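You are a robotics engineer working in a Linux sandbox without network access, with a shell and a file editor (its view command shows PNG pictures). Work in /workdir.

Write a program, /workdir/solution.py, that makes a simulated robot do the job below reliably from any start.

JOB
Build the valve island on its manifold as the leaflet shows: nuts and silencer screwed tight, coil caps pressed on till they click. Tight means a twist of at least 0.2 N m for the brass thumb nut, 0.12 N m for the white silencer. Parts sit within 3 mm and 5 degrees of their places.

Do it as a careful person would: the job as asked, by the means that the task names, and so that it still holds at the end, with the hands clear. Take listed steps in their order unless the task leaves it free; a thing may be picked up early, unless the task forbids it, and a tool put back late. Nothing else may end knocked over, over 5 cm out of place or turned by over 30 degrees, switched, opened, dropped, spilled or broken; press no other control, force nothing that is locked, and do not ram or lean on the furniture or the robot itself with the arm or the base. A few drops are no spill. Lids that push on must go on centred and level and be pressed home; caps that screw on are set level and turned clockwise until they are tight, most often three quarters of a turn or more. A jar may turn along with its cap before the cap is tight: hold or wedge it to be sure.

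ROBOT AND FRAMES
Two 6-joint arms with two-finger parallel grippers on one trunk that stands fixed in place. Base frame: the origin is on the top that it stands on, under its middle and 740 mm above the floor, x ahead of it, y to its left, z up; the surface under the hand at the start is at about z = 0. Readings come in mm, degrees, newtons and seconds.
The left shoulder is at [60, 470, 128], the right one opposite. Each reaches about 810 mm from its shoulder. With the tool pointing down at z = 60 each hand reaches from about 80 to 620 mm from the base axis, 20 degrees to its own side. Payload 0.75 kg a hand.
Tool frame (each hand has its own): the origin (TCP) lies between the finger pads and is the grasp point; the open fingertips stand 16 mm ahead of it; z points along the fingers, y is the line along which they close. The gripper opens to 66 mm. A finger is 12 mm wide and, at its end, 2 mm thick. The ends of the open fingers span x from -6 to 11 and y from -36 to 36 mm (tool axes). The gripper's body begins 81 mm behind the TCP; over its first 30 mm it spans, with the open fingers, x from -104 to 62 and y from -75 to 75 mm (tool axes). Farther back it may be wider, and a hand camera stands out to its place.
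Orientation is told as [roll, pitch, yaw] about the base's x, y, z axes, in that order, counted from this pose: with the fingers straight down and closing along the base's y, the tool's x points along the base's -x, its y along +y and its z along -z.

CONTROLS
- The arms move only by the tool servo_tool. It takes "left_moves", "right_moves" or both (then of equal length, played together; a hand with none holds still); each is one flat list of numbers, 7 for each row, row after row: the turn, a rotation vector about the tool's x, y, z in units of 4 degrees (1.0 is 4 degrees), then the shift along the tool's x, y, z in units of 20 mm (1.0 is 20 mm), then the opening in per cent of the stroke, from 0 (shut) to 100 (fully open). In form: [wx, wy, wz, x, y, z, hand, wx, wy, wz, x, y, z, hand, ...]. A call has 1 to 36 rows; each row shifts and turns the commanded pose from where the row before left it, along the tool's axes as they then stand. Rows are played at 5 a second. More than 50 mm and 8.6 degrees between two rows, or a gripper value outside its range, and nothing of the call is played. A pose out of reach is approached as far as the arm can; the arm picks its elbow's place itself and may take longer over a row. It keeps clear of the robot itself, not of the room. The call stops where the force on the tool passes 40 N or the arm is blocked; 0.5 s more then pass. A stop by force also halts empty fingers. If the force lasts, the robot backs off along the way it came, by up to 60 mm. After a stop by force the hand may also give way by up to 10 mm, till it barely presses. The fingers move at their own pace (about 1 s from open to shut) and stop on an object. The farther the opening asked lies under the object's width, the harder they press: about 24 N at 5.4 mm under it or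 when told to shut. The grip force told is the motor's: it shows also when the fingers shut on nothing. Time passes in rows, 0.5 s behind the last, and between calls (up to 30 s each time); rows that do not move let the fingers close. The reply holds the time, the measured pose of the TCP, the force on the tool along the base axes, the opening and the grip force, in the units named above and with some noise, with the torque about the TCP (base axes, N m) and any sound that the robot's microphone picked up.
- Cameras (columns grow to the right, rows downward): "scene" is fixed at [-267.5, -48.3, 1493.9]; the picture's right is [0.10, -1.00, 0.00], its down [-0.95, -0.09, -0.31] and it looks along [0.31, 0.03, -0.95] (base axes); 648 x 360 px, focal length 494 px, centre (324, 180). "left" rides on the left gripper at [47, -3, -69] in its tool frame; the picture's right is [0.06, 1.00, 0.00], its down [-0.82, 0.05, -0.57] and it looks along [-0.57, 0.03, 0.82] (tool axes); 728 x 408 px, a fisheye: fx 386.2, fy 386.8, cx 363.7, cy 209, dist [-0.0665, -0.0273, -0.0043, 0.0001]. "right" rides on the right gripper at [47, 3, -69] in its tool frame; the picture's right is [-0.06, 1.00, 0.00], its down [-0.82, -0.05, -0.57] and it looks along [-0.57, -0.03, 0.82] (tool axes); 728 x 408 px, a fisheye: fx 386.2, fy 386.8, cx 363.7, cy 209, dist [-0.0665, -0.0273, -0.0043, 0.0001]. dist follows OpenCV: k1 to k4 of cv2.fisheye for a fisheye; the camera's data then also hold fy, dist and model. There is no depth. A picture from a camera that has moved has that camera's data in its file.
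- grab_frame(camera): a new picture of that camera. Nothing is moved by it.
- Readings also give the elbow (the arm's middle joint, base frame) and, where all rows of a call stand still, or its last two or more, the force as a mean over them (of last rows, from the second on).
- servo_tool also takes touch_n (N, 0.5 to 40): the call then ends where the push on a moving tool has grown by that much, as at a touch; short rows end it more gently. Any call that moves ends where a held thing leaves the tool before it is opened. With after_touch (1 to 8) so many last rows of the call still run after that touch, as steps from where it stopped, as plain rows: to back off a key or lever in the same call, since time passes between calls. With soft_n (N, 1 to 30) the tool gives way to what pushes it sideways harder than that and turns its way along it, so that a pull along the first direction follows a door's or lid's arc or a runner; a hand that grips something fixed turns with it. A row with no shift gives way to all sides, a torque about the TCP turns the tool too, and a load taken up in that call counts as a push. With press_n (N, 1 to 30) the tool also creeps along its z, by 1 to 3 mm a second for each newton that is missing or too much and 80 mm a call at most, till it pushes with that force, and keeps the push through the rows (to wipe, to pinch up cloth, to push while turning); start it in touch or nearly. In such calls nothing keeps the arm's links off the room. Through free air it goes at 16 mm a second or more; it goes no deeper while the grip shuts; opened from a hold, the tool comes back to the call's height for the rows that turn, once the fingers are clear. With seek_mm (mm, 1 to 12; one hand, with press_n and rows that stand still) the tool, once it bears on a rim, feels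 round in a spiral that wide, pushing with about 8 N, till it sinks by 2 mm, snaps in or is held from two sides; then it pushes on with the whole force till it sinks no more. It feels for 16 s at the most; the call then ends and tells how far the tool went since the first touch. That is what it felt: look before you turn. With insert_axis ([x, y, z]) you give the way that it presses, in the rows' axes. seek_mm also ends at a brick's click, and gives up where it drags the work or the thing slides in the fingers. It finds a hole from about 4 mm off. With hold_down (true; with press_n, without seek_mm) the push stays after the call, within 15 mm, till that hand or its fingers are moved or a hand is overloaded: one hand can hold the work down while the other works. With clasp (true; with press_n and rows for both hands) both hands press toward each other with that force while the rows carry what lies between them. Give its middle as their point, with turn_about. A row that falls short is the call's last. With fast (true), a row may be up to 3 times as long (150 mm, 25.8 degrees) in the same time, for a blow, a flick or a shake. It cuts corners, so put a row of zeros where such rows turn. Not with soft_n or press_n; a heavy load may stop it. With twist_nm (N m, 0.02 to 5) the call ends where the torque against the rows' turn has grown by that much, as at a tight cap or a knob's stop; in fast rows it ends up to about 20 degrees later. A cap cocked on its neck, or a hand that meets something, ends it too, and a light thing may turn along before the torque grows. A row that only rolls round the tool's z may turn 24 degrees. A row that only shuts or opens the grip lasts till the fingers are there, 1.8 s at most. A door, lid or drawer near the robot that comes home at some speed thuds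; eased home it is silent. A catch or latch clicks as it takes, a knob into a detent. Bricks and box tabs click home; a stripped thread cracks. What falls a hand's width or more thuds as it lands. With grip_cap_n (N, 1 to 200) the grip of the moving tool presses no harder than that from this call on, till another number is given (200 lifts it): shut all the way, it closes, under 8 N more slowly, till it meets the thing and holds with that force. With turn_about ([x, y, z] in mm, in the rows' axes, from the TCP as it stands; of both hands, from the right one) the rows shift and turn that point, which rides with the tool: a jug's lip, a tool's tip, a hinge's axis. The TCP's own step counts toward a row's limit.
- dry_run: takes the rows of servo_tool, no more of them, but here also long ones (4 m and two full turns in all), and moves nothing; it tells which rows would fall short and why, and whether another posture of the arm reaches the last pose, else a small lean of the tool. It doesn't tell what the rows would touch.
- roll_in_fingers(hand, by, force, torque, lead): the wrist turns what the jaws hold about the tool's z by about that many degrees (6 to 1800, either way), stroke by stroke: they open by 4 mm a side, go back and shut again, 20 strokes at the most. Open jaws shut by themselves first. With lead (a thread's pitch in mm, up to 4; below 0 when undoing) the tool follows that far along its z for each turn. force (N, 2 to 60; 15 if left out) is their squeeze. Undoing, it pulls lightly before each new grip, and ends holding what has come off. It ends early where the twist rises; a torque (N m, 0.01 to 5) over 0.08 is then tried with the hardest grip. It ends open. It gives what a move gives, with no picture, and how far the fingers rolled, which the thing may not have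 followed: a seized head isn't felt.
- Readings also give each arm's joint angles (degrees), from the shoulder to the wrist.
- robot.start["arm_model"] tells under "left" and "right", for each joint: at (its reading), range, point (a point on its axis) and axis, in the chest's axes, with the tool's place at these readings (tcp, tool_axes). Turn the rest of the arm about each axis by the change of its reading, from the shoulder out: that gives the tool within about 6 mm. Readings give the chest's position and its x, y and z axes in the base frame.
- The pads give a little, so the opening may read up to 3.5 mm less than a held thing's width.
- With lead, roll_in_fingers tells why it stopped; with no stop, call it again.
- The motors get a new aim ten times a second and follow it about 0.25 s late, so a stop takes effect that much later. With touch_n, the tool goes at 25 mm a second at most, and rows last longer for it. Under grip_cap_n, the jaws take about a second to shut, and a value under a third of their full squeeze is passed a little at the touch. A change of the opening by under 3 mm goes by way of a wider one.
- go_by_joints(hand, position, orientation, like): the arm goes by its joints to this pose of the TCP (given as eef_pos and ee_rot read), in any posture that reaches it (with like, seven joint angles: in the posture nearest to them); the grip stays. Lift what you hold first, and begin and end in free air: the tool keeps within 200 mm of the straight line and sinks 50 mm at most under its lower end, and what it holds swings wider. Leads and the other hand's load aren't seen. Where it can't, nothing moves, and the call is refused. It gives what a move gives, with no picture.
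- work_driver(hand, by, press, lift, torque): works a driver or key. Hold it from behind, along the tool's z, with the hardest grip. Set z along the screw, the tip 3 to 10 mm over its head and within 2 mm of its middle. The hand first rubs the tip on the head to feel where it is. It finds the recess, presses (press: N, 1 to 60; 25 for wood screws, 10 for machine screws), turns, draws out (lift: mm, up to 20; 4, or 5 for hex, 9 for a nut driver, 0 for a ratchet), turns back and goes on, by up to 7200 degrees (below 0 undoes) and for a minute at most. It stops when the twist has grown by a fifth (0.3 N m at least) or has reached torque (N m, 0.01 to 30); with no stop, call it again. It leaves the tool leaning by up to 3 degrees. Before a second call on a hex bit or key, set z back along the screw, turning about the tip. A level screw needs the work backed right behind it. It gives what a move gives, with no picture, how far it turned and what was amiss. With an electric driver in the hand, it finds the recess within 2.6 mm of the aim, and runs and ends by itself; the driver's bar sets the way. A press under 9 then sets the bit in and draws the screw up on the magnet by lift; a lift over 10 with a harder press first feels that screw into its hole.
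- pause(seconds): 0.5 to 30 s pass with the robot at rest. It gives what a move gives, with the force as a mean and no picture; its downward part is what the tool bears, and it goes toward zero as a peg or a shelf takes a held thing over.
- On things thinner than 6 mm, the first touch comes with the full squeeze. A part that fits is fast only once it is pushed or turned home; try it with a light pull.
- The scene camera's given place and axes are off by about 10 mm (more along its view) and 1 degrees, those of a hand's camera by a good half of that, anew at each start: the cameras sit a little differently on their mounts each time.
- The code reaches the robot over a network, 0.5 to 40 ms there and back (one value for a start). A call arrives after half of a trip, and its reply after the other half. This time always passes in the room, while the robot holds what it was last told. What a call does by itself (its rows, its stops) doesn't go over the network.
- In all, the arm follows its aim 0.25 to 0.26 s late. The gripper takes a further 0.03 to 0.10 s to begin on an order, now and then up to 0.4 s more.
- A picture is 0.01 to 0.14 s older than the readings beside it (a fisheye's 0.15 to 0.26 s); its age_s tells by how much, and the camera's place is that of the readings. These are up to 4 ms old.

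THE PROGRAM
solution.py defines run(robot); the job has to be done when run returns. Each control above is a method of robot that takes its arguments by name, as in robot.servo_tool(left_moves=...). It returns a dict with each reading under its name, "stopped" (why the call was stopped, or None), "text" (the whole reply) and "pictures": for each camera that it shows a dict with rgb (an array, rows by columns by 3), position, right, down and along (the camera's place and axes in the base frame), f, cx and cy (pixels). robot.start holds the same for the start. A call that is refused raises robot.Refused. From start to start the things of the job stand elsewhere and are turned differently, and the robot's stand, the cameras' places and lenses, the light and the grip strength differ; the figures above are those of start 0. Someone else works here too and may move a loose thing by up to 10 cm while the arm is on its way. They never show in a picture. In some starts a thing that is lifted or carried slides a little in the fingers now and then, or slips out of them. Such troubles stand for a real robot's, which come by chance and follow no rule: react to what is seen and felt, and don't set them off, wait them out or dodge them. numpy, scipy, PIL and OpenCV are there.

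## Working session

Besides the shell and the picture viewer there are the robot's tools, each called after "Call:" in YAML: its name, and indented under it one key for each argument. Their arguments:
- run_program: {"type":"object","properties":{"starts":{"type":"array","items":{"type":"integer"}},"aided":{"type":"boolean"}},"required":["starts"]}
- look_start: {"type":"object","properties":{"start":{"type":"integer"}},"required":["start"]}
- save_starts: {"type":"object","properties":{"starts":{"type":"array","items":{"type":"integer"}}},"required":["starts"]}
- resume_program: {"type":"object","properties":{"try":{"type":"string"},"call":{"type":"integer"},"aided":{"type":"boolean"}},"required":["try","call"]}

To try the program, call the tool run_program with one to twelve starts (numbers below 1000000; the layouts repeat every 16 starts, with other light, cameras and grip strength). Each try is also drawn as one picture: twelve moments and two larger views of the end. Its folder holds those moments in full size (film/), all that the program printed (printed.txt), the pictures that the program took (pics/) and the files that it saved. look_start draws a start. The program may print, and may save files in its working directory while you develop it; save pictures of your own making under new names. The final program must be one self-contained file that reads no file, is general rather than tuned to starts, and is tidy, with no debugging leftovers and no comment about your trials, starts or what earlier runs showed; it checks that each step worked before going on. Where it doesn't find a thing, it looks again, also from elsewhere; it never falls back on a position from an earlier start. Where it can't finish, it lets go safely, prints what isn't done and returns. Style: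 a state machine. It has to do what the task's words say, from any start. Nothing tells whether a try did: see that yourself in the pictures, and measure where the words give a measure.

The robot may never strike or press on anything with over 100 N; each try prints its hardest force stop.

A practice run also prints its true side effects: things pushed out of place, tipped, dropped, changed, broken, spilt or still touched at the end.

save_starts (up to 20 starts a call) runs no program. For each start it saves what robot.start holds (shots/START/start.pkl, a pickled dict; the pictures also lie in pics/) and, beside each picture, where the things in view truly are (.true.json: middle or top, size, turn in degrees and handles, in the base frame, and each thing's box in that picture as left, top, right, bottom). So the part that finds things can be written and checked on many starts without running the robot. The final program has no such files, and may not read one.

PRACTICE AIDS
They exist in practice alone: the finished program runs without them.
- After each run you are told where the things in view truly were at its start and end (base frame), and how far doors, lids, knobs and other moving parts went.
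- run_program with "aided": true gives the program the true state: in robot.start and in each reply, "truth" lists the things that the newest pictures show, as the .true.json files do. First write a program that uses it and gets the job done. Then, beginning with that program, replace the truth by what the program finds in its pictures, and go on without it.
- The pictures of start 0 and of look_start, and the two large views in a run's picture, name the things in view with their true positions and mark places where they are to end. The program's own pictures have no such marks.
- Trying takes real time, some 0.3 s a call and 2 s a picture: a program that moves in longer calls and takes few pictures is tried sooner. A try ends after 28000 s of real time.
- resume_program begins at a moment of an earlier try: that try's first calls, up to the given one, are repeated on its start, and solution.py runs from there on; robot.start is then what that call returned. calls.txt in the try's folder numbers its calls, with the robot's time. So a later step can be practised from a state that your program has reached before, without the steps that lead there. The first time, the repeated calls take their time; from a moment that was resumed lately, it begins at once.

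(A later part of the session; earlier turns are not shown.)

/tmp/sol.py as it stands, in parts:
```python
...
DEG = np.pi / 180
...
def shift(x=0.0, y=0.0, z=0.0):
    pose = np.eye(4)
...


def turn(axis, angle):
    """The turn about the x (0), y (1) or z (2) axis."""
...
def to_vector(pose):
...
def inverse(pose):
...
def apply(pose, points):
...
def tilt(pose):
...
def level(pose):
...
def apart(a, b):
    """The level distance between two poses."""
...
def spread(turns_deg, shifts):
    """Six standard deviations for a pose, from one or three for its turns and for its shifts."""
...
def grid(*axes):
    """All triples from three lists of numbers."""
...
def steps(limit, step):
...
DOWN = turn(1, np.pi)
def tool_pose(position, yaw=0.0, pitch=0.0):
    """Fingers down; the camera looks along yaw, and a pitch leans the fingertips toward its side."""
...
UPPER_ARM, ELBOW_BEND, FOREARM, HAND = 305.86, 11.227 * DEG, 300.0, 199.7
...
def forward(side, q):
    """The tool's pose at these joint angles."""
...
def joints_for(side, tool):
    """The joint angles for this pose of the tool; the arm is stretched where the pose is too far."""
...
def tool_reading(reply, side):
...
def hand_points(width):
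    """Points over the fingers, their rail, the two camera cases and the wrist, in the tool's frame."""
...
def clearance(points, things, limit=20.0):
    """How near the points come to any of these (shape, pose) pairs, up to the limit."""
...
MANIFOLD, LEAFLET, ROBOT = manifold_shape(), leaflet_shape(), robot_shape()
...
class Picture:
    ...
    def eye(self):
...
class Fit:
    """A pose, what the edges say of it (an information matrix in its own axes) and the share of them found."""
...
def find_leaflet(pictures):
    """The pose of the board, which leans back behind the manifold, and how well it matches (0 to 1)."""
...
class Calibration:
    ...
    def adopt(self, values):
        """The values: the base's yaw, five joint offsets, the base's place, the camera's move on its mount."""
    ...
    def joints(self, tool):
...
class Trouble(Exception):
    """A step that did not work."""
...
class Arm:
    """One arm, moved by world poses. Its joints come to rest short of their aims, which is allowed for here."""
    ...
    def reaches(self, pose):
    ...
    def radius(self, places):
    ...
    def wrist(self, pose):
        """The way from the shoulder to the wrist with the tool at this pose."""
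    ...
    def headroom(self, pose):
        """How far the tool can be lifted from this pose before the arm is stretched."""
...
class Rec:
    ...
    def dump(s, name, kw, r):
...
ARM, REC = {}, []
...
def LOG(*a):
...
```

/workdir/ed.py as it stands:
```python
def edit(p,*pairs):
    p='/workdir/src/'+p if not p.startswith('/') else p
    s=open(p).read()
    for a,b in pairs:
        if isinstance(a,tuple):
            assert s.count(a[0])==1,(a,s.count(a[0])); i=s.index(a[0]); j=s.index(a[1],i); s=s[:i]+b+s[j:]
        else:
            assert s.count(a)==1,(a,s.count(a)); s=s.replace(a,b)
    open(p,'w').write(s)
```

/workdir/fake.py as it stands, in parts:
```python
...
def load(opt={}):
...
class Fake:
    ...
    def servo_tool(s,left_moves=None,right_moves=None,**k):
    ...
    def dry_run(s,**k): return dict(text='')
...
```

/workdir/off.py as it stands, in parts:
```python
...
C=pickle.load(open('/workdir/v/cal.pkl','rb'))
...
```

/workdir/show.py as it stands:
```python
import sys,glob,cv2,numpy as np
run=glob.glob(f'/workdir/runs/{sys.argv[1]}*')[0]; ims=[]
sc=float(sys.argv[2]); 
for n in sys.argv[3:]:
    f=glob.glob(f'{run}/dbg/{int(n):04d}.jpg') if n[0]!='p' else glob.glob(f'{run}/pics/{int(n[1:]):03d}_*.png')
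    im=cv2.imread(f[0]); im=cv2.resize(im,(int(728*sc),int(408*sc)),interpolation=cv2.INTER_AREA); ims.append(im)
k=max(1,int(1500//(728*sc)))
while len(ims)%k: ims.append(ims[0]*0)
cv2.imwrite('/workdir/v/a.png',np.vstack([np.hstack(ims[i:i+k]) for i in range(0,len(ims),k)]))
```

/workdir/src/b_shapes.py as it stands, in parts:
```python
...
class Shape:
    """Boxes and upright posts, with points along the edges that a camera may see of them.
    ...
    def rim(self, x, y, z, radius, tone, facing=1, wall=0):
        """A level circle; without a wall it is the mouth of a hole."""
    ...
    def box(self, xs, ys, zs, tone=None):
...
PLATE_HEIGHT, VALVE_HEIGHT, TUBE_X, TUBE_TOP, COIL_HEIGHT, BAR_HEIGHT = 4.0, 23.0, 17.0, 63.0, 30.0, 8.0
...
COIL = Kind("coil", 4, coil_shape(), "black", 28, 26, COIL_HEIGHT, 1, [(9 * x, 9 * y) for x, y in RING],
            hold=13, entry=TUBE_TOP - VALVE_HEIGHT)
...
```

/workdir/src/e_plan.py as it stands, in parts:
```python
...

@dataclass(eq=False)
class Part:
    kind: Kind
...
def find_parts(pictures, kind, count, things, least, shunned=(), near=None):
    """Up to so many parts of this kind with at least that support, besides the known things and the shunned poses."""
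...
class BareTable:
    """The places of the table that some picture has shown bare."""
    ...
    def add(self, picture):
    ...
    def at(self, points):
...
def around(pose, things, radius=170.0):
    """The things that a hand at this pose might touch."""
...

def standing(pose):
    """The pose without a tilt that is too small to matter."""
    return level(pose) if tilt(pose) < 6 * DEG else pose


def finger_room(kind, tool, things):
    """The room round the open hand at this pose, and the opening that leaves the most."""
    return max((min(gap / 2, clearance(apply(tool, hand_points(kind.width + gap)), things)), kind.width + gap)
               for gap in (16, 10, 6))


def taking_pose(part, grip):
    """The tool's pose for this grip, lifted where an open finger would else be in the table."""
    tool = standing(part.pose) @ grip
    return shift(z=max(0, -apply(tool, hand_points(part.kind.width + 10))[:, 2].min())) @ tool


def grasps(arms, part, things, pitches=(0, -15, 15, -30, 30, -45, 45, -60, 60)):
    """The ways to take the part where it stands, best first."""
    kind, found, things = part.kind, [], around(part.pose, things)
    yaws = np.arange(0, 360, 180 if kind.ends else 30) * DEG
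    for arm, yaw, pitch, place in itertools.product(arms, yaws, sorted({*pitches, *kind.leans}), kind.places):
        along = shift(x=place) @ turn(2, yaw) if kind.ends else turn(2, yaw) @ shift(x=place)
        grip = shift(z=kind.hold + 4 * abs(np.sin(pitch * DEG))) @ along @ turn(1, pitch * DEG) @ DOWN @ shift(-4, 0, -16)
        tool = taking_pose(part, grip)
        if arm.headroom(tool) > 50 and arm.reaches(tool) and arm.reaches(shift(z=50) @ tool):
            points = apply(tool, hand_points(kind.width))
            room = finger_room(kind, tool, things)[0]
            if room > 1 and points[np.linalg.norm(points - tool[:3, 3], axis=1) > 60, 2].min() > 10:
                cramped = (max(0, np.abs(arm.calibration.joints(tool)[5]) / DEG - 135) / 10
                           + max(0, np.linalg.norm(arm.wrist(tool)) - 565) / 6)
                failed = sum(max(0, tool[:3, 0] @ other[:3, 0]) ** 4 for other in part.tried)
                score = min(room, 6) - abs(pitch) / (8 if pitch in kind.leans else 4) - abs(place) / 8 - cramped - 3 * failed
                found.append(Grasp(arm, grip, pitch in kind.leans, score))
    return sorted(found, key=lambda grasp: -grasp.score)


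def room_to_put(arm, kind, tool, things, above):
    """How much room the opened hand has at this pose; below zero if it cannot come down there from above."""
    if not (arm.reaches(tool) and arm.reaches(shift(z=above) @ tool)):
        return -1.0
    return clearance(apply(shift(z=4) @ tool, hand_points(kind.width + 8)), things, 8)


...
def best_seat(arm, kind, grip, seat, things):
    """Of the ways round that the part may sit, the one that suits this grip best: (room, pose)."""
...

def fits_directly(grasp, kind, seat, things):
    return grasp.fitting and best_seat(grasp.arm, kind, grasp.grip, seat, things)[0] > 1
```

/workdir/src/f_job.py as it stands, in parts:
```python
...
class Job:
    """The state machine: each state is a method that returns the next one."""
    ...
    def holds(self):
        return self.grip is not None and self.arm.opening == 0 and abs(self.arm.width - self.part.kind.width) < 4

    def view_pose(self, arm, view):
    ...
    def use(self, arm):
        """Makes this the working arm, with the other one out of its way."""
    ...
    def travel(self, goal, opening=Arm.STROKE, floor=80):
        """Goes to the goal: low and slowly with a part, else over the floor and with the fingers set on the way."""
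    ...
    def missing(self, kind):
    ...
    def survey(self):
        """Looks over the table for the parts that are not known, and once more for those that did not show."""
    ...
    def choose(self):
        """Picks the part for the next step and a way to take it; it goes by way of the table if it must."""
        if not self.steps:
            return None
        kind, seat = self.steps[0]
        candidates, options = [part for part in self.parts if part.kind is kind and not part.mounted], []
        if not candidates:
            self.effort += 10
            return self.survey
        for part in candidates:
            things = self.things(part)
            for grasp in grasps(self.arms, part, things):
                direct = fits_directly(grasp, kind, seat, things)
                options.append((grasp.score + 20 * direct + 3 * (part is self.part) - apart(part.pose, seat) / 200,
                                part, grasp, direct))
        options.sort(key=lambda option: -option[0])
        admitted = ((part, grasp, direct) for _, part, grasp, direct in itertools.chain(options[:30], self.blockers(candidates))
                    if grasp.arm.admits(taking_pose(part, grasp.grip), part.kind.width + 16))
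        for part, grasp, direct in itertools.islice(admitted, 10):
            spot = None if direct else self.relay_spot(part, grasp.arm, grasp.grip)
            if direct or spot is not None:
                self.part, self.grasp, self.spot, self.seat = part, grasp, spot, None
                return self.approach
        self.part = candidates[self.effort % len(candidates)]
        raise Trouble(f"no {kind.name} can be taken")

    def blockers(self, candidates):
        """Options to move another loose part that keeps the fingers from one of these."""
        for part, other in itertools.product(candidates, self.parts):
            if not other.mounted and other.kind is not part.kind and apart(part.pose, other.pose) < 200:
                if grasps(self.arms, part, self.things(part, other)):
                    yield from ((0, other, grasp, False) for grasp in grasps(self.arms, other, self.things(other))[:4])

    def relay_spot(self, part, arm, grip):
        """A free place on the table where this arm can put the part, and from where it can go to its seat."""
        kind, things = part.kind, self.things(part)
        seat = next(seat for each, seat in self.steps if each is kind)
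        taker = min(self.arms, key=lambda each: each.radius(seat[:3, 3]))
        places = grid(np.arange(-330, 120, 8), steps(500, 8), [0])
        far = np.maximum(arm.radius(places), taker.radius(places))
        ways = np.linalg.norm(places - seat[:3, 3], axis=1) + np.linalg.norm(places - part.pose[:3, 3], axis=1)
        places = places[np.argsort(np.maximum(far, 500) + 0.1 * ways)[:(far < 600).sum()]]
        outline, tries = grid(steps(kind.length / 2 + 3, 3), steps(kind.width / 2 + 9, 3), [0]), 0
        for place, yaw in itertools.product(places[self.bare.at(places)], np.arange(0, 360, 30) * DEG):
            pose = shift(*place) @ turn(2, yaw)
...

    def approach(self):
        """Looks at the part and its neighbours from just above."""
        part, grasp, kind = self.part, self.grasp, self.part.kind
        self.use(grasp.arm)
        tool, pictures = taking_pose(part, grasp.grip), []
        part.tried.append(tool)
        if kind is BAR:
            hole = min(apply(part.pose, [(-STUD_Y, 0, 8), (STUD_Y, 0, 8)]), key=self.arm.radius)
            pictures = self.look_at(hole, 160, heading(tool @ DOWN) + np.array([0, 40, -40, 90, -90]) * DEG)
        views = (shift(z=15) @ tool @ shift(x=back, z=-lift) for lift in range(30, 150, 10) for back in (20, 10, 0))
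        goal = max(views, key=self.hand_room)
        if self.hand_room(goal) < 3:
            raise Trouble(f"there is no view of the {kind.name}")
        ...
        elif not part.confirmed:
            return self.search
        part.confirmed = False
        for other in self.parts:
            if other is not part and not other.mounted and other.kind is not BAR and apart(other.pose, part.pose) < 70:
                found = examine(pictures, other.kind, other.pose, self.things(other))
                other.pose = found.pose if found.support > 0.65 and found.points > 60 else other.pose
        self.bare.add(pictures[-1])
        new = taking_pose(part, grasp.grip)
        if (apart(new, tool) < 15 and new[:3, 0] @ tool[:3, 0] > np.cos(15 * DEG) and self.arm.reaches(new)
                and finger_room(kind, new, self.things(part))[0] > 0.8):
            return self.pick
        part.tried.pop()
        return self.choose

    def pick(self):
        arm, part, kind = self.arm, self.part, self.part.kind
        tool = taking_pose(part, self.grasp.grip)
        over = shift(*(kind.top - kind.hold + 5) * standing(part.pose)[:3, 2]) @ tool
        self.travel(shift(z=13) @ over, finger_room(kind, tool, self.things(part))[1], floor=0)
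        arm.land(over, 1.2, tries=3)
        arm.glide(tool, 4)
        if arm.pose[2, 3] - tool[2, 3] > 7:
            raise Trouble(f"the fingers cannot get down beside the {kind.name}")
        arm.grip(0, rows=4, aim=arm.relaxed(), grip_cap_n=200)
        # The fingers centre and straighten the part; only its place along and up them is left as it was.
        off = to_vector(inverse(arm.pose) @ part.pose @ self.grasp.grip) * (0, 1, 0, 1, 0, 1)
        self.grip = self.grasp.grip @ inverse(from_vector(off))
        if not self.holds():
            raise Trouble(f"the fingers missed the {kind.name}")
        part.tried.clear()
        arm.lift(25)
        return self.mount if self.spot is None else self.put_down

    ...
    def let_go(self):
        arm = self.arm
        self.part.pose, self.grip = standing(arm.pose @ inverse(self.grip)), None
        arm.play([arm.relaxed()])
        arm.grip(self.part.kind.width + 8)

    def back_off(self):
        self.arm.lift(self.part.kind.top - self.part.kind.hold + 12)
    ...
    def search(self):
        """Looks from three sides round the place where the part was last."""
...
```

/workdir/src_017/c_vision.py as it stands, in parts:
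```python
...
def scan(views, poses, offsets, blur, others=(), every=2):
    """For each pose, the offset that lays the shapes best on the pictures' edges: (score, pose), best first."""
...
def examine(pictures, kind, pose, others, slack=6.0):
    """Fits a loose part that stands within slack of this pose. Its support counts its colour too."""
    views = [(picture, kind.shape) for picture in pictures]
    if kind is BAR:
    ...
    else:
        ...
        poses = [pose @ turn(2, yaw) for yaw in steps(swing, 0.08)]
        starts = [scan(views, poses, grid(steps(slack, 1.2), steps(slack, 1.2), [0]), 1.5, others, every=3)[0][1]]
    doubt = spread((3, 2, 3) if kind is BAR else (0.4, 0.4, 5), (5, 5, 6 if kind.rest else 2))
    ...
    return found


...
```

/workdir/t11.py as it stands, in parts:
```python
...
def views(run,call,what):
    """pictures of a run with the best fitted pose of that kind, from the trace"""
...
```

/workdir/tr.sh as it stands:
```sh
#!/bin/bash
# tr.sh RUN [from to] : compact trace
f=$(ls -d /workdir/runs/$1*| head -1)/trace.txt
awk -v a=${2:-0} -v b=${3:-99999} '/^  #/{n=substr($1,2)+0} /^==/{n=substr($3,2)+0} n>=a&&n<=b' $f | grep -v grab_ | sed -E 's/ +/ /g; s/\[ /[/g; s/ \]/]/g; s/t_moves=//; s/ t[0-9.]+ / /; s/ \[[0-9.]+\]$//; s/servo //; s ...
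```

```bash
cd /workdir; cat > t21.py <<'EOF'
from t14 import *
R=[]
for az,z,yaw,pitch,T,q,sh in D:
    r=np.hypot(*(T[:2,3]-(60,-470))); w=apply(T,(0,0,-HAND))-(60,-470,0); rel=(yaw-az+np.pi)%(2*np.pi)-np.pi
    out=np.array([np.cos(az),np.sin(az),0]); lean=np.degrees(np.arcsin(-T[:3,2]@out))  # >0: fingers point to the foot
    cl=min(clearance(apply(T,hand_points(66)),[(ROBOT,np.eye(4))],99),99)
    if z<=45: R.append((round(lean),pitch/DEG,z,np.degrees(np.arccos(np.clip(T[:2,0]@out[:2]/np.hypot(*T[:2,0]),-1,1))),r,np.hypot(*w[:2]),*q[1:5]/DEG,cl))
R=np.array(sorted(R)); print(why)
print('lean pitch z camdir r rw q1..q4 clear')
for row in R[R[:,0]>-3][::2]: print(row.round().astype(int).tolist())
EOF
python3 t21.py; python3 - <<'EOF'
import sys; sys.path.insert(0,'/workdir')
from logs import *
import re
for s in (1,2):
    for side,az,z,yaw,pitch,W,r in pickle.load(open(f'/workdir/runs/018_start{s}/dry.pkl','rb')):
        m=re.search(r'row (\d+): ([^;]*); short by ([\d.]+) mm and ([\d.]+)',r['text'])
        if z<=45 and not(m and int(m[1])>7 and 'body' in m[2]):
            T=W[int(m[1])-1] if m else W[-1]; out=np.array([np.cos(az),np.sin(az),0]); lean=np.degrees(np.arcsin(-T[:3,2]@out))
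            if lean>5 and (not m or int(m[1])>7): print(round(lean),round(pitch/DEG),z,np.hypot(*(T[:2,3]-(60,-470))).round(),(joints_for('right',T)/DEG).round(),m and m[2][:40])
EOF
```

```text
Counter({"the arm would meet the robot's body": 411, 'every row is in reach': 45, "the arm can't take that pose from this posture": 1})
lean pitch z camdir r rw q1..q4 clear
[-2, 45, 30, 88, 178, 223, 1, 147, 38, 68, 10]
[-1, -15, 45, 93, 166, 171, -23, 152, 18, 56, 5]
[-1, 45, 30, 88, 181, 227, 2, 146, 38, 68, 14]
[0, -15, 30, 90, 171, 179, -18, 152, 18, 52, 9]
[0, 0, 20, 33, 164, 164, -21, 155, 0, 46, 13]
[0, 0, 20, 47, 163, 163, -21, 155, 0, 46, 1]
[0, 0, 20, 63, 172, 172, -19, 154, 0, 45, 5]
[0, 0, 20, 119, 177, 177, -18, 153, 0, 45, 7]
[0, 0, 20, 153, 158, 158, -22, 156, 0, 46, 1]
[0, 0, 20, 168, 143, 143, -26, 159, 0, 47, -1]
[0, 0, 30, 21, 140, 140, -29, 158, 0, 51, -22]
[0, 0, 30, 32, 152, 152, -26, 156, 0, 50, 3]
[0, 0, 30, 71, 176, 176, -20, 152, 0, 48, 10]
[0, 0, 30, 113, 179, 179, -19, 152, 0, 48, 12]
[0, 0, 30, 171, 145, 145, -27, 157, 0, 50, 9]
[0, 0, 30, 177, 138, 138, -29, 158, 0, 51, 9]
[0, 0, 45, 37, 157, 157, -27, 154, 0, 54, 7]
[0, 0, 45, 64, 173, 173, -24, 151, 0, 53, 8]
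[0, 0, 45, 71, 168, 168, -25, 152, 0, 53, 3]
[0, 0, 45, 81, 171, 171, -24, 151, 0, 53, 8]
[0, 0, 45, 99, 172, 172, -24, 151, 0, 53, 9]
[0, 0, 45, 104, 174, 174, -23, 151, 0, 53, 9]
[0, 0, 45, 131, 170, 170, -24, 151, 0, 53, 10]
[0, 0, 45, 142, 149, 149, -29, 155, 0, 55, -3]
[0, 0, 45, 144, 156, 156, -28, 154, 0, 54, 6]
[1, -30, 30, 88, 174, 203, -9, 149, -30, 60, 10]
[1, -15, 45, 85, 159, 172, -23, 152, -16, 58, -1]
[3, 30, 45, 95, 166, 201, -13, 149, -27, 65, 6]
[4, -15, 45, 74, 159, 180, -21, 151, -15, 59, 0]
[4, 30, 30, 98, 172, 210, -8, 148, -27, 61, 12]
[5, 45, 30, 97, 170, 234, 3, 145, -33, 70, 13]
[6, -30, 20, 77, 172, 217, -5, 147, 26, 60, 11]
[6, -15, 45, 65, 168, 195, -17, 148, 14, 60, 9]
[7, -15, 45, 63, 165, 194, -18, 148, -13, 60, 7]
[8, -60, 20, 80, 160, 255, 17, 142, -33, 78, 10]
[8, 60, 20, 99, 165, 257, 17, 141, -34, 78, 14]
[9, -15, 30, 53, 166, 201, -13, 148, 12, 57, 13]
[10, -15, 45, 50, 163, 200, -16, 147, -10, 62, 14]
[11, -15, 20, 44, 160, 201, -12, 149, 10, 56, 15]
[11, 15, 20, 139, 144, 186, -14, 152, -9, 56, 1]
[12, -15, 20, 38, 154, 197, -12, 150, -9, 56, 14]
[12, 15, 20, 145, 138, 183, -15, 152, 8, 57, 1]
[13, -30, 30, 63, 159, 223, -6, 146, 20, 66, 9]
[13, -15, 45, 30, 131, 178, -21, 151, -6, 64, -3]
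[14, 15, 20, 162, 138, 188, -14, 151, -4, 57, 12]
[15, 15, 20, 171, 120, 171, -18, 154, 2, 58, 6]
[16, -60, 45, 71, 154, 266, 12, 139, -29, 85, 12]
[21, 60, 30, 114, 156, 277, 17, 137, -27, 83, 16]
[23, 30, 45, 143, 139, 227, -8, 144, 11, 73, 7]
[25, -60, 30, 61, 153, 281, 17, 136, 25, 84, 15]
[26, -45, 20, 52, 149, 261, 8, 140, -19, 75, 15]
[28, -60, 30, 57, 149, 283, 17, 136, -23, 85, 12]
[29, 30, 45, 167, 130, 228, -8, 143, -4, 74, 11]
[30, 30, 30, 174, 126, 225, -5, 145, 2, 70, 11]
[30, 30, 45, 179, 127, 227, -8, 144, 0, 74, 15]
[31, -60, 45, 53, 153, 292, 15, 134, -21, 89, 17]
[31, 60, 20, 127, 151, 290, 20, 134, 21, 84, 12]
[34, 45, 20, 143, 132, 259, 8, 140, 13, 76, -2]
[35, 45, 30, 145, 145, 273, 8, 137, -13, 79, 12]
[36, -45, 45, 35, 134, 263, 4, 138, 12, 82, 6]
[38, -60, 45, 45, 150, 299, 16, 132, -18, 90, 16]
[38, 45, 20, 152, 120, 253, 7, 141, -9, 76, -9]
[41, 45, 20, 157, 126, 262, 9, 140, -8, 76, -1]
[42, 45, 20, 162, 120, 258, 8, 140, -6, 76, -4]
[42, 60, 20, 141, 139, 294, 20, 133, 15, 85, 4]
[47, -60, 45, 32, 130, 291, 15, 134, -12, 90, 1]
[55, 60, 30, 162, 140, 309, 20, 130, -7, 90, 15]
```

```bash
cd /workdir; cat > x_dry.py <<'EOF'
def run(robot):
    import re
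    side='right'; T0=tool_reading(robot.start,side); q0=joints_for(side,T0); out=[]
    def limit(az,z,rel,pitch,roll,opening):
        P=[tool_pose((60+r*np.cos(az),-470+r*np.sin(az),z),az+rel,pitch)@turn(0,roll) for r in np.arange(250,60,-8)]
        q=joints_for(side,P[0]); W=[forward(side,q0+(q-q0)*s) for s in np.arange(1,7)/7]+P
        rows=[]; A=T0
        for B in W: rows+=[*(to_vector(inverse(A)@B)/spread(4,20)),opening/.66]; A=B
        try: r=robot.dry_run(**{side+'_moves':[float(v) for v in rows]})
        except robot.Refused as e: return 'ref'
        m=re.search(r'row (\d+): ([^;]*); short by ([\d.]+) mm and ([\d.]+)',r['text'])
        if not m: return 'ok'
        k=int(m[1])-1; T=W[k]; rw=np.hypot(*(apply(T,(0,0,-HAND))[:2]-(60,-470)))
        out.append((az,z,rel,pitch,roll,opening,T,float(m[3]),m[2]))
        return f"{np.hypot(*(T[:2,3]-(60,-470)))+float(m[3]):.0f}"+('' if 'body' in m[2] else '?')
    for az in (10,57,90):
      for z,pitch,roll,opening in ((26,0,0,66),(26,0,0,40),(36,0,0,40),(60,0,0,40),(26,0,15,40),(26,0,-15,40),(30,15,0,40),(30,30,0,40),(30,45,0,40)):
        print(az,z,pitch,roll,opening,*[limit(az*DEG,z,rel*DEG,pitch*DEG,roll*DEG,opening) for rel in (0,15,30,45,60,90,135)])
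    robot.servo_tool(right_moves=[0,0,0,0,0,0,60]*6)
    r=robot.pause(seconds=.5); T0=tool_reading(r,side); q0=joints_for(side,T0)
    print('shut',*[limit(57*DEG,26,rel*DEG,0,0,40) for rel in (0,15,30,45,60,90,135)])
    _pk.dump(out,open('dry.pkl','wb'))
EOF
python3 build.py extra=x_dry.py
```

```text
1854 lines
```

Call:
run_program:
  starts: [6]

```text
start 6: the program ran to its end; ended at 9 s after 198 calls; force stops 0; side effects: none; picture: runs/019_start6/film.png
truly, at the start (base frame, mm): green seal plate middle [430.0, 432.0, 16.0], turned -90.0 degrees; blue valve middle [239.0, 354.0, 32.0], turned 56.0 degrees; black coil middle [367.0, -173.0, 15.0], turned -109.0 degrees; green seal plate middle [430.0, 383.0, 16.0], turned -90.0 degrees; silver valve middle [267.0, 442.0, 32.0], turned -9.0 degrees; black coil middle [438.0, -212.0, 15.0], turned -14.0 degrees; green seal plate middle [430.0, 327.0, 16.0], turned -90.0 degrees; silver valve middle [466.0, 172.0, 32.0], turned -18.0 degrees; black coil middle [313.0, -281.0, 15.0], turned 6.0 degrees; green seal plate middle [430.0, 271.0, 16.0], turned -90.0 degrees; blue valve middle [329.0, 293.0, 32.0], turned 105.0 degrees; black coil middle [128.0, -366.0, 15.0], turned 90.0 degrees; clamp bar middle [236.0, 63.0, 12.0], turned -90.0 degrees; yellow coil cap middle [391.0, -357.0, 7.0], turned -106.0 degrees; yellow coil cap middle [240.0, -320.0, 7.0], turned -110.0 degrees; yellow coil cap middle [450.0, 67.0, 7.0], turned -26.0 degrees
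truly, at the end (base frame, mm): green seal plate middle [430.0, 432.0, 16.0], turned -90.0 degrees; blue valve middle [239.0, 354.0, 32.0], turned 56.0 degrees; black coil middle [367.0, -173.0, 15.0], turned -109.0 degrees; green seal plate middle [430.0, 383.0, 16.0], turned -90.0 degrees; silver valve middle [267.0, 442.0, 32.0], turned -9.0 degrees; black coil middle [438.0, -212.0, 15.0], turned -14.0 degrees; green seal plate middle [430.0, 327.0, 16.0], turned -90.0 degrees; silver valve middle [466.0, 172.0, 32.0], turned -18.0 degrees; black coil middle [313.0, -281.0, 15.0], turned 6.0 degrees; green seal plate middle [430.0, 271.0, 16.0], turned -90.0 degrees; blue valve middle [329.0, 293.0, 32.0], turned 105.0 degrees; black coil middle [128.0, -366.0, 15.0], turned 90.0 degrees; clamp bar middle [236.0, 63.0, 12.0], turned -90.0 degrees; yellow coil cap middle [391.0, -357.0, 7.0], turned -106.0 degrees; yellow coil cap middle [240.0, -320.0, 7.0], turned -110.0 degrees; yellow coil cap middle [450.0, 67.0, 7.0], turned -26.0 degrees
10 26 0 0 66 136 146 162 174 175 171 166
10 26 0 0 40 136 146 162 174 175 171 166
10 36 0 0 40 133 145 161 170 174 170 164
10 60 0 0 40 125 135 146 159 162 161 153
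10 26 0 15 40 131 146 162 181 196 202 180
10 26 0 -15 40 136 143 152 160 160 158 152
10 30 15 0 40 121 133 146 162 169 171 174
10 30 30 0 40 121 131 138 150 161 171 195
10 30 45 0 40 122 131 140 147 154 175 218
57 26 0 0 66 137 135 148 164 176 173 175
57 26 0 0 40 137 135 148 164 176 173 175
57 36 0 0 40 135 135 147 163 173 172 171
57 60 0 0 40 125 124 136 149 159 165 160
57 26 0 15 40 140 135 152 169 183 205 181
57 26 0 -15 40 130 137 144 157 162 160 162
57 30 15 0 40 121 123 136 148 165 172 184
57 30 30 0 40 123 117 128 141 149 171 197
57 30 45 0 40 124 119 129 141 148 167 221
90 26 0 0 66 137 148 163 173 175 171 159
90 26 0 0 40 137 148 163 173 175 171 159
90 36 0 0 40 137 148 163 173 175 171 156
90 60 0 0 40 126 137 151 163 166 165 147
90 26 0 15 40 131 148 166 181 199 206 175
90 26 0 -15 40 140 147 158 163 161 158 152
90 30 15 0 40 122 135 149 163 170 172 174
90 30 30 0 40 121 131 142 151 163 182 198
90 30 45 0 40 124 133 141 148 153 181 222
shut 141 139 147 160 165 160 166
```

```bash
cd /workdir; python3 - <<'EOF'
from ed import edit
edit('e_plan.py',
(('@dataclass(eq=False)\nclass Grasp','def room_to_put'),'''def standing(pose):
    """The pose without a tilt that is too small to matter."""
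    return level(pose) if tilt(pose) < 6 * DEG else pose


@dataclass(eq=False)
class Grasp:
    """A way to take a part: the tool's pose in the part's frame, once the fingers have straightened it."""
    arm: Arm
    part: Part
    grip: np.ndarray
    skew: float  # How far from square to the part the fingers come down.
    fitting: bool  # Whether the part can be fitted when held so.
    score: float = 0.0

    @property
    def width(self):
        return round(self.part.kind.width / np.cos(self.skew) + 16 * abs(np.sin(self.skew)))

    @property
    def tool(self):
        """The tool's pose for taking the part, lifted where an open finger would else be in the table."""
        tips = shift(*apply(self.grip, (4, 0, 16)))
        tool = standing(self.part.pose) @ tips @ turn(2, self.skew) @ inverse(tips) @ self.grip
        return shift(z=max(0, -apply(tool, hand_points(self.width + 10))[:, 2].min())) @ tool

    def room(self, things):
        """The room round the open hand as it takes the part, and the opening that leaves the most."""
        tool, openings = self.tool, [min(self.width + gap, Arm.STROKE) for gap in (16, 10, 6)]
        return max((min((each - self.width) / 2, clearance(apply(tool, hand_points(each)), things)), each) for each in openings)


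def grasps(arms, part, things, pitches=(0, -15, 15, -30, 30, -45, 45, -60, 60), skewed=False):
    """The ways to take the part where it stands, best first; skewed ones are for parts that are hard to get at."""
    kind, found, things = part.kind, [], around(part.pose, things)
    yaws = np.arange(0, 360, 180 if kind.ends else 30) * DEG
    places = (0, -0.28 * kind.length, 0.28 * kind.length) if skewed else kind.places
    skews = (0, -20, 20, -38, 38) if skewed and kind.ends else (0,)
    for arm, yaw, pitch, place, skew in itertools.product(arms, yaws, sorted({*pitches, *kind.leans}), places, skews):
        along = shift(x=place) @ turn(2, yaw) if kind.ends else turn(2, yaw) @ shift(x=place)
        grip = shift(z=kind.hold + 4 * abs(np.sin(pitch * DEG))) @ along @ turn(1, pitch * DEG) @ DOWN @ shift(-4, 0, -16)
        grasp = Grasp(arm, part, grip, skew * DEG, pitch in kind.leans and not skewed)
        tool = grasp.tool
        if arm.headroom(tool) > 50 and arm.reaches(tool) and arm.reaches(shift(z=50) @ tool):
            points, room = apply(tool, hand_points(kind.width)), grasp.room(things)[0]
            if room > 1 and points[np.linalg.norm(points - tool[:3, 3], axis=1) > 60, 2].min() > 10:
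                awkward = (abs(pitch) / (8 if pitch in kind.leans else 4) + abs(place) / 8 + abs(skew) / 8
                           + max(0, abs(arm.calibration.joints(tool)[5]) / DEG - 135) / 10
                           + max(0, np.linalg.norm(arm.wrist(tool)) - 565) / 6)
                failed = sum(max(0, tool[:3, 0] @ other[:3, 0]) ** 4 for other in part.tried)
                grasp.score = min(room, 6) - awkward - 3 * failed
                found.append(grasp)
    return sorted(found, key=lambda grasp: -grasp.score)


'''),
('''def fits_directly(grasp, kind, seat, things):
    return grasp.fitting and best_seat(grasp.arm, kind, grasp.grip, seat, things)[0] > 1''',
'''def fits_directly(grasp, seat, things):
    return grasp.fitting and best_seat(grasp.arm, grasp.part.kind, grasp.grip, seat, things)[0] > 1'''))
edit('f_job.py',
("        return self.grip is not None and self.arm.opening == 0 and abs(self.arm.width - self.part.kind.width) < 4",
 "        return self.grip is not None and self.arm.opening == 0 and self.part.kind.width - 4 < self.arm.width < self.grasp.width + 4"),
(('        kind, seat = self.steps[0]\n        candidates','    def approach(self)'),'''        kind, seat = self.steps[0]
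        candidates = [part for part in self.parts if part.kind is kind and not part.mounted]
        if not candidates:
            self.effort += 10
            return self.survey
        admitted = (grasp for grasp in self.options(candidates, seat) if grasp.arm.admits(grasp.tool, grasp.width + 10))
        for grasp in itertools.islice(admitted, 10):
            direct = grasp.part.kind is kind and fits_directly(grasp, seat, self.things(grasp.part))
            spot = None if direct else self.relay_spot(grasp.part, grasp.arm, grasp.grip)
            if direct or spot is not None:
                self.part, self.grasp, self.spot, self.seat = grasp.part, grasp, spot, None
                return self.approach
        self.part = candidates[self.effort % len(candidates)]
        self.effort += 6
        raise Trouble(f"no {kind.name} can be taken")

    def options(self, candidates, seat):
        """The grasps to try: plain ones, then skewed ones, then those for a loose part that is in the fingers' way."""
        def worth(grasp):
            direct = fits_directly(grasp, seat, self.things(grasp.part))
            return grasp.score + 20 * direct + 3 * (grasp.part is self.part) - apart(grasp.part.pose, seat) / 200

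        for skewed in (False, True):
            found = [grasp for part in candidates for grasp in grasps(self.arms, part, self.things(part), skewed=skewed)]
            yield from sorted(found, key=worth, reverse=True)
        for part, other in itertools.product(candidates, self.parts):
            if not other.mounted and other.kind is not part.kind and apart(part.pose, other.pose) < 200:
                if grasps(self.arms, part, self.things(part, other)):
                    yield from grasps(self.arms, other, self.things(other))[:4]

    def relay_spot(self, part, arm, grip):
        """A free place on the table where this arm can put the part, and from where it can go to its seat."""
        kind, things = part.kind, self.things(part)
        seat = next(seat for each, seat in self.steps if each is kind)
        taker = min(self.arms, key=lambda each: each.radius(seat[:3, 3]))
        places = grid(np.arange(-330, 120, 8), steps(500, 8), [0])
        places = places[self.bare.at(places) & (arm.radius(places) > 260) & (taker.radius(places) > 260)]
        far = np.maximum(arm.radius(places), taker.radius(places))
        ways = np.linalg.norm(places - seat[:3, 3], axis=1) + np.linalg.norm(places - part.pose[:3, 3], axis=1)
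        places = places[far < 600][np.argsort((np.maximum(far, 500) + 0.1 * ways)[far < 600])]
        outline, tries = grid(steps(kind.length / 2 + 3, 3), steps(kind.width / 2 + 9, 3), [0]), 0
        for place, yaw in itertools.product(places, np.arange(0, 360, 30) * DEG):
            pose = shift(*place) @ turn(2, yaw)
            if (self.bare.at(apply(pose, outline)).all() and room_to_put(arm, kind, pose @ grip, things, 60) > 5
                    and clearance(apply(pose, kind.points), things) > 15):
                if any(grasp.score > 3 and fits_directly(grasp, seat, things)
                       for grasp in grasps([taker], Part(kind, pose), things, pitches=())):
                    return pose
                tries += 1
                if tries > 60:
                    return None
        return None

'''),
("tool, pictures = taking_pose(part, grasp.grip), []","tool, pictures = grasp.tool, []"),
("new = taking_pose(part, grasp.grip)","new = grasp.tool"),
("finger_room(kind, new, self.things(part))[0] > 0.8","grasp.room(self.things(part))[0] > 0.8"),
("tool = taking_pose(part, self.grasp.grip)","tool = self.grasp.tool"),
("finger_room(kind, tool, self.things(part))[1]","self.grasp.room(self.things(part))[1]"),
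("        arm.grip(self.part.kind.width + 8)\n\n    def back_off","        arm.grip(arm.width + 9)\n\n    def back_off"),
)
EOF
cat > t20.py <<'EOF'
# offline planning test on the survey pictures of starts 0..11
import os,sys,time,pickle
import off, fake
from fake import *
def make(s):
    m=load(); os.makedirs(f'/tmp/f{s}',exist_ok=True); os.chdir(f'/tmp/f{s}')
    st=pickle.load(open(f"/workdir/shots/{s}/start.pkl",'rb')); f=Fake(m,st); r=m.Rec(f); m.REC[:]=[r]; job=m.Job(r)
    for a in job.arms:
        o=off.C[s,a.side]; a.calibration.seen_mount=o.seen_mount; a.calibration.adopt(o.values); a.aim_known=True
    P,M,truth=off.survey(s)
    job.fixed=[(m.ROBOT,job.arms[0].calibration.base),(m.MANIFOLD,np.eye(4)),(m.LEAFLET,m.find_leaflet(P)[0])]
    cache=f'/workdir/v/parts{s}.pkl'
    if not os.path.exists(cache):
        for p in P: job.bare.add(p)
        for least in (.55,.42):
            for kind in filter(job.missing,m.KINDS): job.parts+=m.find_parts(P,kind,job.missing(kind),job.things(),least)
        pickle.dump(([(p.kind.name,p.pose) for p in job.parts],job.bare.bare),open(cache,'wb'))
    L,job.bare.bare=pickle.load(open(cache,'rb')); job.parts=[m.Part(next(k for k in m.KINDS if k.name==n),T) for n,T in L]
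    job.calibrated=True; job.rounds=1
    f.held=lambda: job.part.kind.width if job.part and job.arm.opening==0 else 0
    class Pic:
        def __init__(s,a): s.pose=a.pose@a.calibration.mount
    m.Arm.look=lambda a:Pic(a); m.Arm.twist=property(lambda a:.4); m.Arm.sounds=property(lambda a:'snap',lambda a,v:None); m.BareTable.add=lambda *a:None
    m.fit=lambda views,pose,*a,**k:m.Fit(pose,np.eye(6),.9,100); m.scan=lambda views,poses,*a,**k:[(1,p) for p in poses]*2
    m.examine=m.identify=lambda p,kind,pose,*a,**k:m.Fit(pose,np.eye(6),.9,100)
    def admits(a,pose,opening):
        return m.clearance(m.apply(pose,m.hand_points(50)),[(m.ROBOT,a.calibration.base)])>8
    m.Arm.admits=admits
    def skip(job):
        m.LOG('!! SKIP',job.steps[0][0].name); k,seat=job.steps.pop(0); job.effort=0
        c=[p for p in job.parts if p.kind is k and not p.mounted]
        if c: job.parts.remove(c[0])
        job.parts.append(m.Part(k,seat,True)); job.grip=None; return job.choose
    m.Job.survey=m.Job.recover=skip
    for a in job.arms: job.use(a); job.travel(job.view_pose(a,m.PARK))
    return m,job
if __name__=='__main__':
  for s in map(int,sys.argv[1:]):
    m,job=make(s); t=time.time(); n=len(job.parts); m.print=lambda *a:None
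    job.run(job.choose); out=''
    for l in open('trace.txt'):
        if l.startswith(('== mo','== pu','== se')): out+={'mo':'M','pu':'r','se':'S'}[l[3:5]]
        if l.startswith('!!'): out+='<'+l[3:60].strip()+'>'
    print(s,n,out,'sim',round(m.REC[0].r.t),'cpu',round(time.time()-t),flush=True)
EOF
(timeout 560 python3 t20.py 0 1 2 3 4 5 > /tmp/a.txt 2>&1 &  timeout 560 python3 t20.py 6 7 8 9 10 11 > /tmp/b.txt 2>&1; wait); cat /tmp/a.txt /tmp/b.txt | cut -c1-400
```

```text
0 20 MMMrMMMrMrMMMrMMMMMMMMMM sim 767 cpu 65
1 20 MMrMrMMMrMrMMrMMMMMMMMMMM sim 821 cpu 75
2 20 MMMrMMMrMrMMrMMMMMMMrMMMM sim 813 cpu 51
3 19 MMM<SKIP seal plate>MMMMMMMMrMrMrMMMrMMM sim 774 cpu 71
4 20 MMMrMMMMrMrMrMMMMrMMMrMMMM sim 843 cpu 77
6 20 MMMMMMMMMMMMrMrMrMrMMMMM sim 783 cpu 62
7 20 MMMrMMMMMMMMMMMMMMMMM sim 693 cpu 57
8 20 MMrMrMMMrMrMMMMMrMMMMMMMM sim 808 cpu 57
9 20 MMMMMMMMrMrMMMMrMrMMrMrMMrM sim 894 cpu 101
```

```bash
cd /workdir; (timeout 400 python3 t20.py 5 > /tmp/a.txt 2>&1 &  timeout 400 python3 t20.py 10 11 > /tmp/b.txt 2>&1; wait); cat /tmp/a.txt /tmp/b.txt | cut -c1-400; grep found runs/017_start5/trace.txt | head -12 | cut -c1-200
```

```text
5 20 MMMMMMMMMrMMMMMrMMMrMMrM sim 801 cpu 71
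10 20 MMMrMMMrMrMMMMMMMMrMMMMM sim 752 cpu 85
11 20 MMrMrMMMrMrMMrMMMrMMMMMMMM sim 826 cpu 70
  found seal plate [ 59. 394.  13.  -0.] [ 59. 338.  12.  -0.] [ 60. 225.  10.  -0.] [ 59. 282.  13.   0.] 1.2s
  found blue valve [-151.  192.   -1. -155.] [-181.  273.   -2.   20.] 1.4s
  found coil cap [ 250. -193.   -0.   -0.] [  96. -428.   -1.   -0.] [ -71. -457.   -1.   -0.] [112.  95.   1.  -0.] 1.5s
  found brass nut [ -90. -513.   -3.   -0.] [  57. -288.   -1.   -0.] 1.7s
  found clamp bar [-117.   -3.    9.   85.] 4.3s
  found coil [  48. -209.   -1.  -24.] [  72. -141.   -1.  -18.] [ -62. -191.   -0.  169.] [-202.   93.    1. -109.] 6.7s
  found silencer [  10. -356.   -2.   -0.] 1.6s
  found silver valve [-213.  -28.    2. -153.] [ -64.  427.    2. -119.] 2.5s
  found brass nut 0.4s
  found brass nut [ 36. 408.   0.  -0.] 3.0s
  found brass nut [ 36. 285.   0.  -0.] 0.7s
  found brass nut [ 37. 406.  -1.  -0.] 0.7s
```

```bash
cd /workdir; cat t11.py | sed -n 8,40p; cat t17.py; W=150 ./tr.sh 017_start6 622 634 | grep -v "^ #"; python3 show.py 017_start6 1.0 $(ls runs/017_start6/dbg | sed 's/.jpg//' | awk '$1>=622 && $1<=657' | head -4)
```

```text
    """pictures of a run with the best fitted pose of that kind, from the trace"""
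    job=job_of(run,call); S=shots(run); out={}; n=0
    for l in open(glob.glob(f'/workdir/runs/{run}*')[0]+'/trace.txt'):
        if l.startswith('  #'): n=int(l.split()[0][1:])
        x=re.match(r'\s+fit '+what+r' s([\d.]+) n\d+ at \[([^]]*)\] tilt ([\d.]+)',l)
        if x and n in S and n>=call:
            v=list(map(float,x[2].split())); s=float(x[1])-.05*float(x[3])
            if n not in out or out[n][0]<s:
                h,d,w=S[n]; cal=next(a for a in job.arms if a.side==h).calibration
                out[n]=s,cal.picture(d,w),shift(*v[:3])@turn(2,v[3]*DEG)
    return out
def crop(p,sh,T,c=(0,0,8),s=4,r=150):
    im=draw(p,[(sh,T)] if sh else [],s); u=(p.project(apply(T,c))*s).astype(int); y=np.clip(u[1]-r,0,408*s-2*r); x=np.clip(u[0]-r,0,728*s-2*r); return im[y:y+2*r,x:x+2*r]
if __name__=='__main__':
    V=views('014_start1',69,'brass nut'); print({k:round(v[0],2) for k,v in V.items()})
    save('a',tile([crop(p,None,T,s=3,r=180) for s,p,T in V.values()][:8],4))
from off import *
ims=[]
for s in (0,1,2,4,7,9):
    P,M,tr=survey(s); c=np.array([75,-370,10.])
    Q=sorted([p for p in P if p.shows(p.project(c[None]))[0]],key=lambda p:np.linalg.norm(p.eye-c))[:2]
    for p in Q:
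        u=p.project(c).astype(int); im=np.pad(p.rgb,((60,60),(60,60),(0,0)))[u[1]:u[1]+120,u[0]:u[0]+120]
        ims.append(cv2.resize((255*(im/255.)**.8).astype(np.uint8),None,fx=2,fy=2,interpolation=cv2.INTER_CUBIC))
save('a',tile(ims,6))
 fit group s0.67 n2272 at [0.05 0.63 0.1 0.16] tilt 0.1 d [-0.06 -0.03 0.16 0.05 0.63 0.1]
 fit coil s0.54 n367 at [16.74 -22.49 58.34 -0.] tilt 0.7 d [-0.37 0.6 -0.16 -0.34 0.77 -0.79]
 fit coil s0.41 n359 at [19.41 -22.33 53.77 -0.39] tilt 0.6 d [0.21 -0.55 -0.54 0.07 -0.57 1.39]
== choose @622 coil[17. -72.] part 
== approach @622 coil[17. -72.] part [-248.38 -411.76 0.24 -179.36]
 fit coil s0.34 n223 at [-248.09 -409.55 0.32 159.55] tilt 0.2 d [0.02 -0. -2.76 -0.33 0.09 0.07]
 fit coil s0.46 n349 at [-248.5 -410.98 0.62 -88.36] tilt 0.1 d [-0.1 0.01 1. 0.43 1.08 0.37]
 fit coil s0.21 n350 at [-246.02 -410.61 0.13 -10.53] tilt 0.2 d [0.01 0.02 -2. -0.03 -0.06 -0.11]
 fit coil s0.28 n244 at [-248.66 -411.14 0.68 91.25] tilt 0.2 d [0.01 -0. 0.61 -0.59 -0.91 0.43]
== search @627 coil[17. -72.] part [-248.38 -411.76 0.24 -179.36]
 fit coil s0.80 n722 at [-248.55 -410.98 -0.34 -179.01] tilt 0.2 d [-0.08 0.05 0.34 -1.03 0.43 -0.58]
 fit coil s0.46 n735 at [-248.12 -411.03 -0.65 -86.43] tilt 0.2 d [-0.02 -0.06 2.93 -0.73 0.26 -0.89]
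 fit coil s0.60 n807 at [-248.59 -411.04 -0.38 0.36] tilt 0.2 d [0.06 -0.04 -4.86 -0.26 -0.46 -0.62]
 fit coil s0.41 n791 at [-248.51 -409.51 -0.79 78.42] tilt 0.3 d [-0.07 0.07 -3.06 0.01 -1.07 -1.04]
== choose @633 coil[17. -72.] part [-248.55 -410.98 -0.34 -179.01]
== approach @633 coil[17. -72.] part [-248.55 -410.98 -0.34 -179.01]
```

View /workdir/v/a.png

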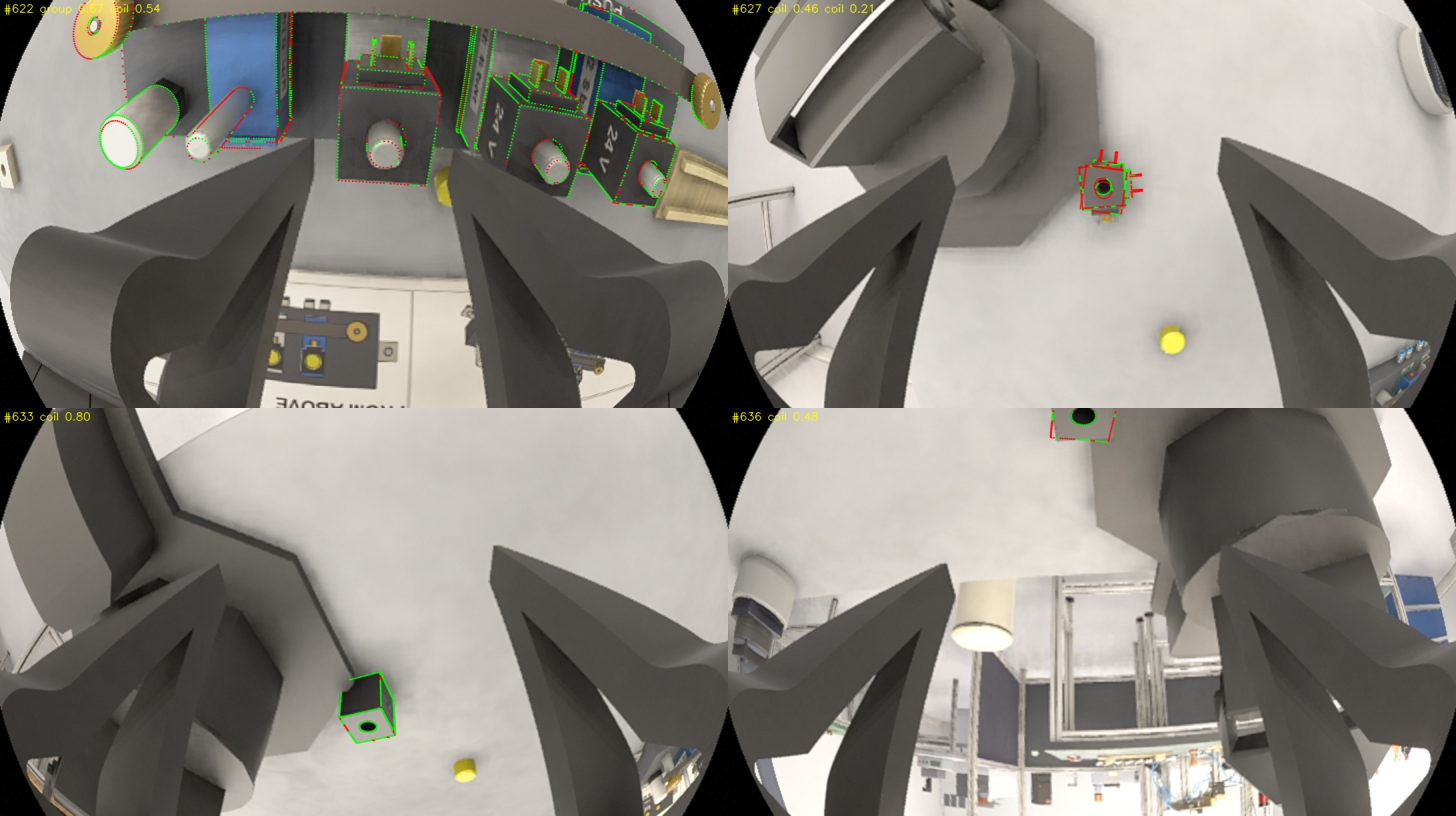

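```bash
cd /workdir; python3 - <<'EOF'
from ed import edit
edit('c_vision.py',("        starts = [scan(views, poses, grid(steps(slack, 1.2), steps(slack, 1.2), [0]), 1.5, others, every=3)[0][1]]",
"        starts = [scan(views, poses, grid(steps(slack, 1.2), steps(slack, 1.2), [0]), 1.5, others, every=3)[0][1], pose]"))
EOF
cat > t22.py <<'EOF'
from t11 import *
import b_shapes
V=views('017_start6',450,'coil')
def coil(t):
    shape = Shape().box((-13.87, 13.87), (-12.87, 12.87), (0, COIL_HEIGHT), t).rim(0, 0, COIL_HEIGHT, 5.2, "dark" if t=="dark" else "light")
    shape.box((-17.9, -13.87), (-8.8, 8.8), (8.3, 25.9), t)
    for y in (-5, 5): shape.box((-24.9, -17.9), (y - 0.4, y + 0.4), (16.3, 22), "brass")
    return shape
S={t:coil(t) for t in('dark','any')}; S['now']=COIL.shape
for n,(s,p,T) in V.items():
    if T[2,3]>10 or n>700: continue
    if n>=622: T=shift(-248.5,-411,0)@turn(2,-179*DEG)
    o=f'{n} {T[:2,3].round()} '
    for t in('now','any'):
        COIL.shape=S[t]; F=[examine([p],COIL,T@turn(2,k*np.pi/2),[]) for k in range(4)]
        o+=t+' '+' '.join(f'{f.support:.2f}/{f.points}' for f in F)+f' ->{np.argmax([(f.support-.4)*f.points for f in F])} | '
    print(o)
EOF
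python3 t22.py
```

```text
453 [   3. -220.] now 0.81/394 0.36/334 0.73/287 0.38/331 ->0 | any 0.77/394 0.32/333 0.64/287 0.36/332 ->0 | 
469 [-172.  -49.] now 0.83/395 0.35/334 0.74/287 0.34/327 ->0 | any 0.80/395 0.40/356 0.67/287 0.42/327 ->0 | 
496 [  70. -251.] now 0.80/395 0.39/324 0.75/287 0.41/359 ->0 | any 0.76/395 0.33/324 0.64/287 0.45/357 ->0 | 
512 [-168.  -47.] now 0.82/395 0.38/354 0.73/279 0.40/325 ->0 | any 0.79/395 0.51/357 0.63/279 0.38/325 ->0 | 
538 [ -58. -321.] now 0.87/297 0.43/331 0.51/393 0.44/331 ->0 | any 0.79/297 0.44/332 0.45/393 0.45/331 ->0 | 
590 [-168.  -47.] now 0.81/395 0.37/334 0.75/279 0.39/331 ->0 | any 0.78/395 0.39/334 0.64/279 0.39/331 ->0 | 
627 [-248. -411.] now 0.55/309 0.41/364 0.44/361 0.36/332 ->0 | any 0.65/309 0.45/364 0.54/361 0.39/332 ->0 | 
633 [-248. -411.] now 0.74/468 0.56/329 0.76/339 0.45/483 ->0 | any 0.72/467 0.44/329 0.66/358 0.40/483 ->0 | 
636 [-248. -411.] now 0.69/82 0.35/124 0.46/134 0.43/116 ->0 | any 0.72/82 0.37/130 0.51/135 0.39/119 ->0 | 
642 [-248. -411.] now 0.74/465 0.52/329 0.78/356 0.45/482 ->0 | any 0.72/465 0.46/358 0.69/356 0.41/482 ->0 | 
645 [-248. -411.] now 0.68/223 0.45/285 0.44/316 0.38/243 ->0 | any 0.69/211 0.40/285 0.56/316 0.32/331 ->0 | 
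651 [-248. -411.] now 0.72/466 0.58/328 0.75/356 0.42/468 ->0 | any 0.68/465 0.42/329 0.67/356 0.37/482 ->0 | 
654 [-248. -411.] now 0.64/239 0.31/280 0.65/215 0.28/283 ->0 | any 0.77/239 0.34/280 0.71/215 0.33/283 ->0 | 
657 [-248. -411.] now 0.60/53 0.41/64 0.35/127 0.44/63 ->0 | any 0.85/52 0.62/64 0.44/108 0.62/65 ->0 | 
660 [-248. -411.] now 0.65/244 0.33/329 0.40/287 0.35/223 ->0 | any 0.73/244 0.45/316 0.45/287 0.33/211 ->0 | 
673 [-248. -411.] now 0.73/480 0.52/342 0.79/338 0.42/465 ->0 | any 0.72/480 0.41/367 0.70/338 0.39/466 ->0 | 
676 [-248. -411.] now 0.00/0 0.00/0 0.00/0 0.00/0 ->0 | any 0.00/0 0.00/0 0.00/0 0.00/0 ->0 | 
682 [-248. -411.] now 0.74/481 0.54/357 0.79/337 0.44/466 ->0 | any 0.72/481 0.52/358 0.70/337 0.41/466 ->0 | 
685 [-248. -411.] now 0.60/39 0.46/50 0.29/101 0.57/41 ->0 | any 0.86/39 0.68/49 0.41/106 0.79/41 ->0 | 
691 [-248. -411.] now 0.73/482 0.53/359 0.80/334 0.44/468 ->0 | any 0.71/482 0.50/357 0.70/334 0.41/468 ->0 | 
694 [-248. -411.] now 0.71/397 0.38/394 0.47/331 0.44/303 ->0 | any 0.79/397 0.50/395 0.58/331 0.47/303 ->0 | 
700 [-248. -411.] now 0.72/482 0.53/357 0.80/334 0.42/460 ->0 | any 0.68/482 0.48/358 0.71/334 0.40/465 ->0 | 
```

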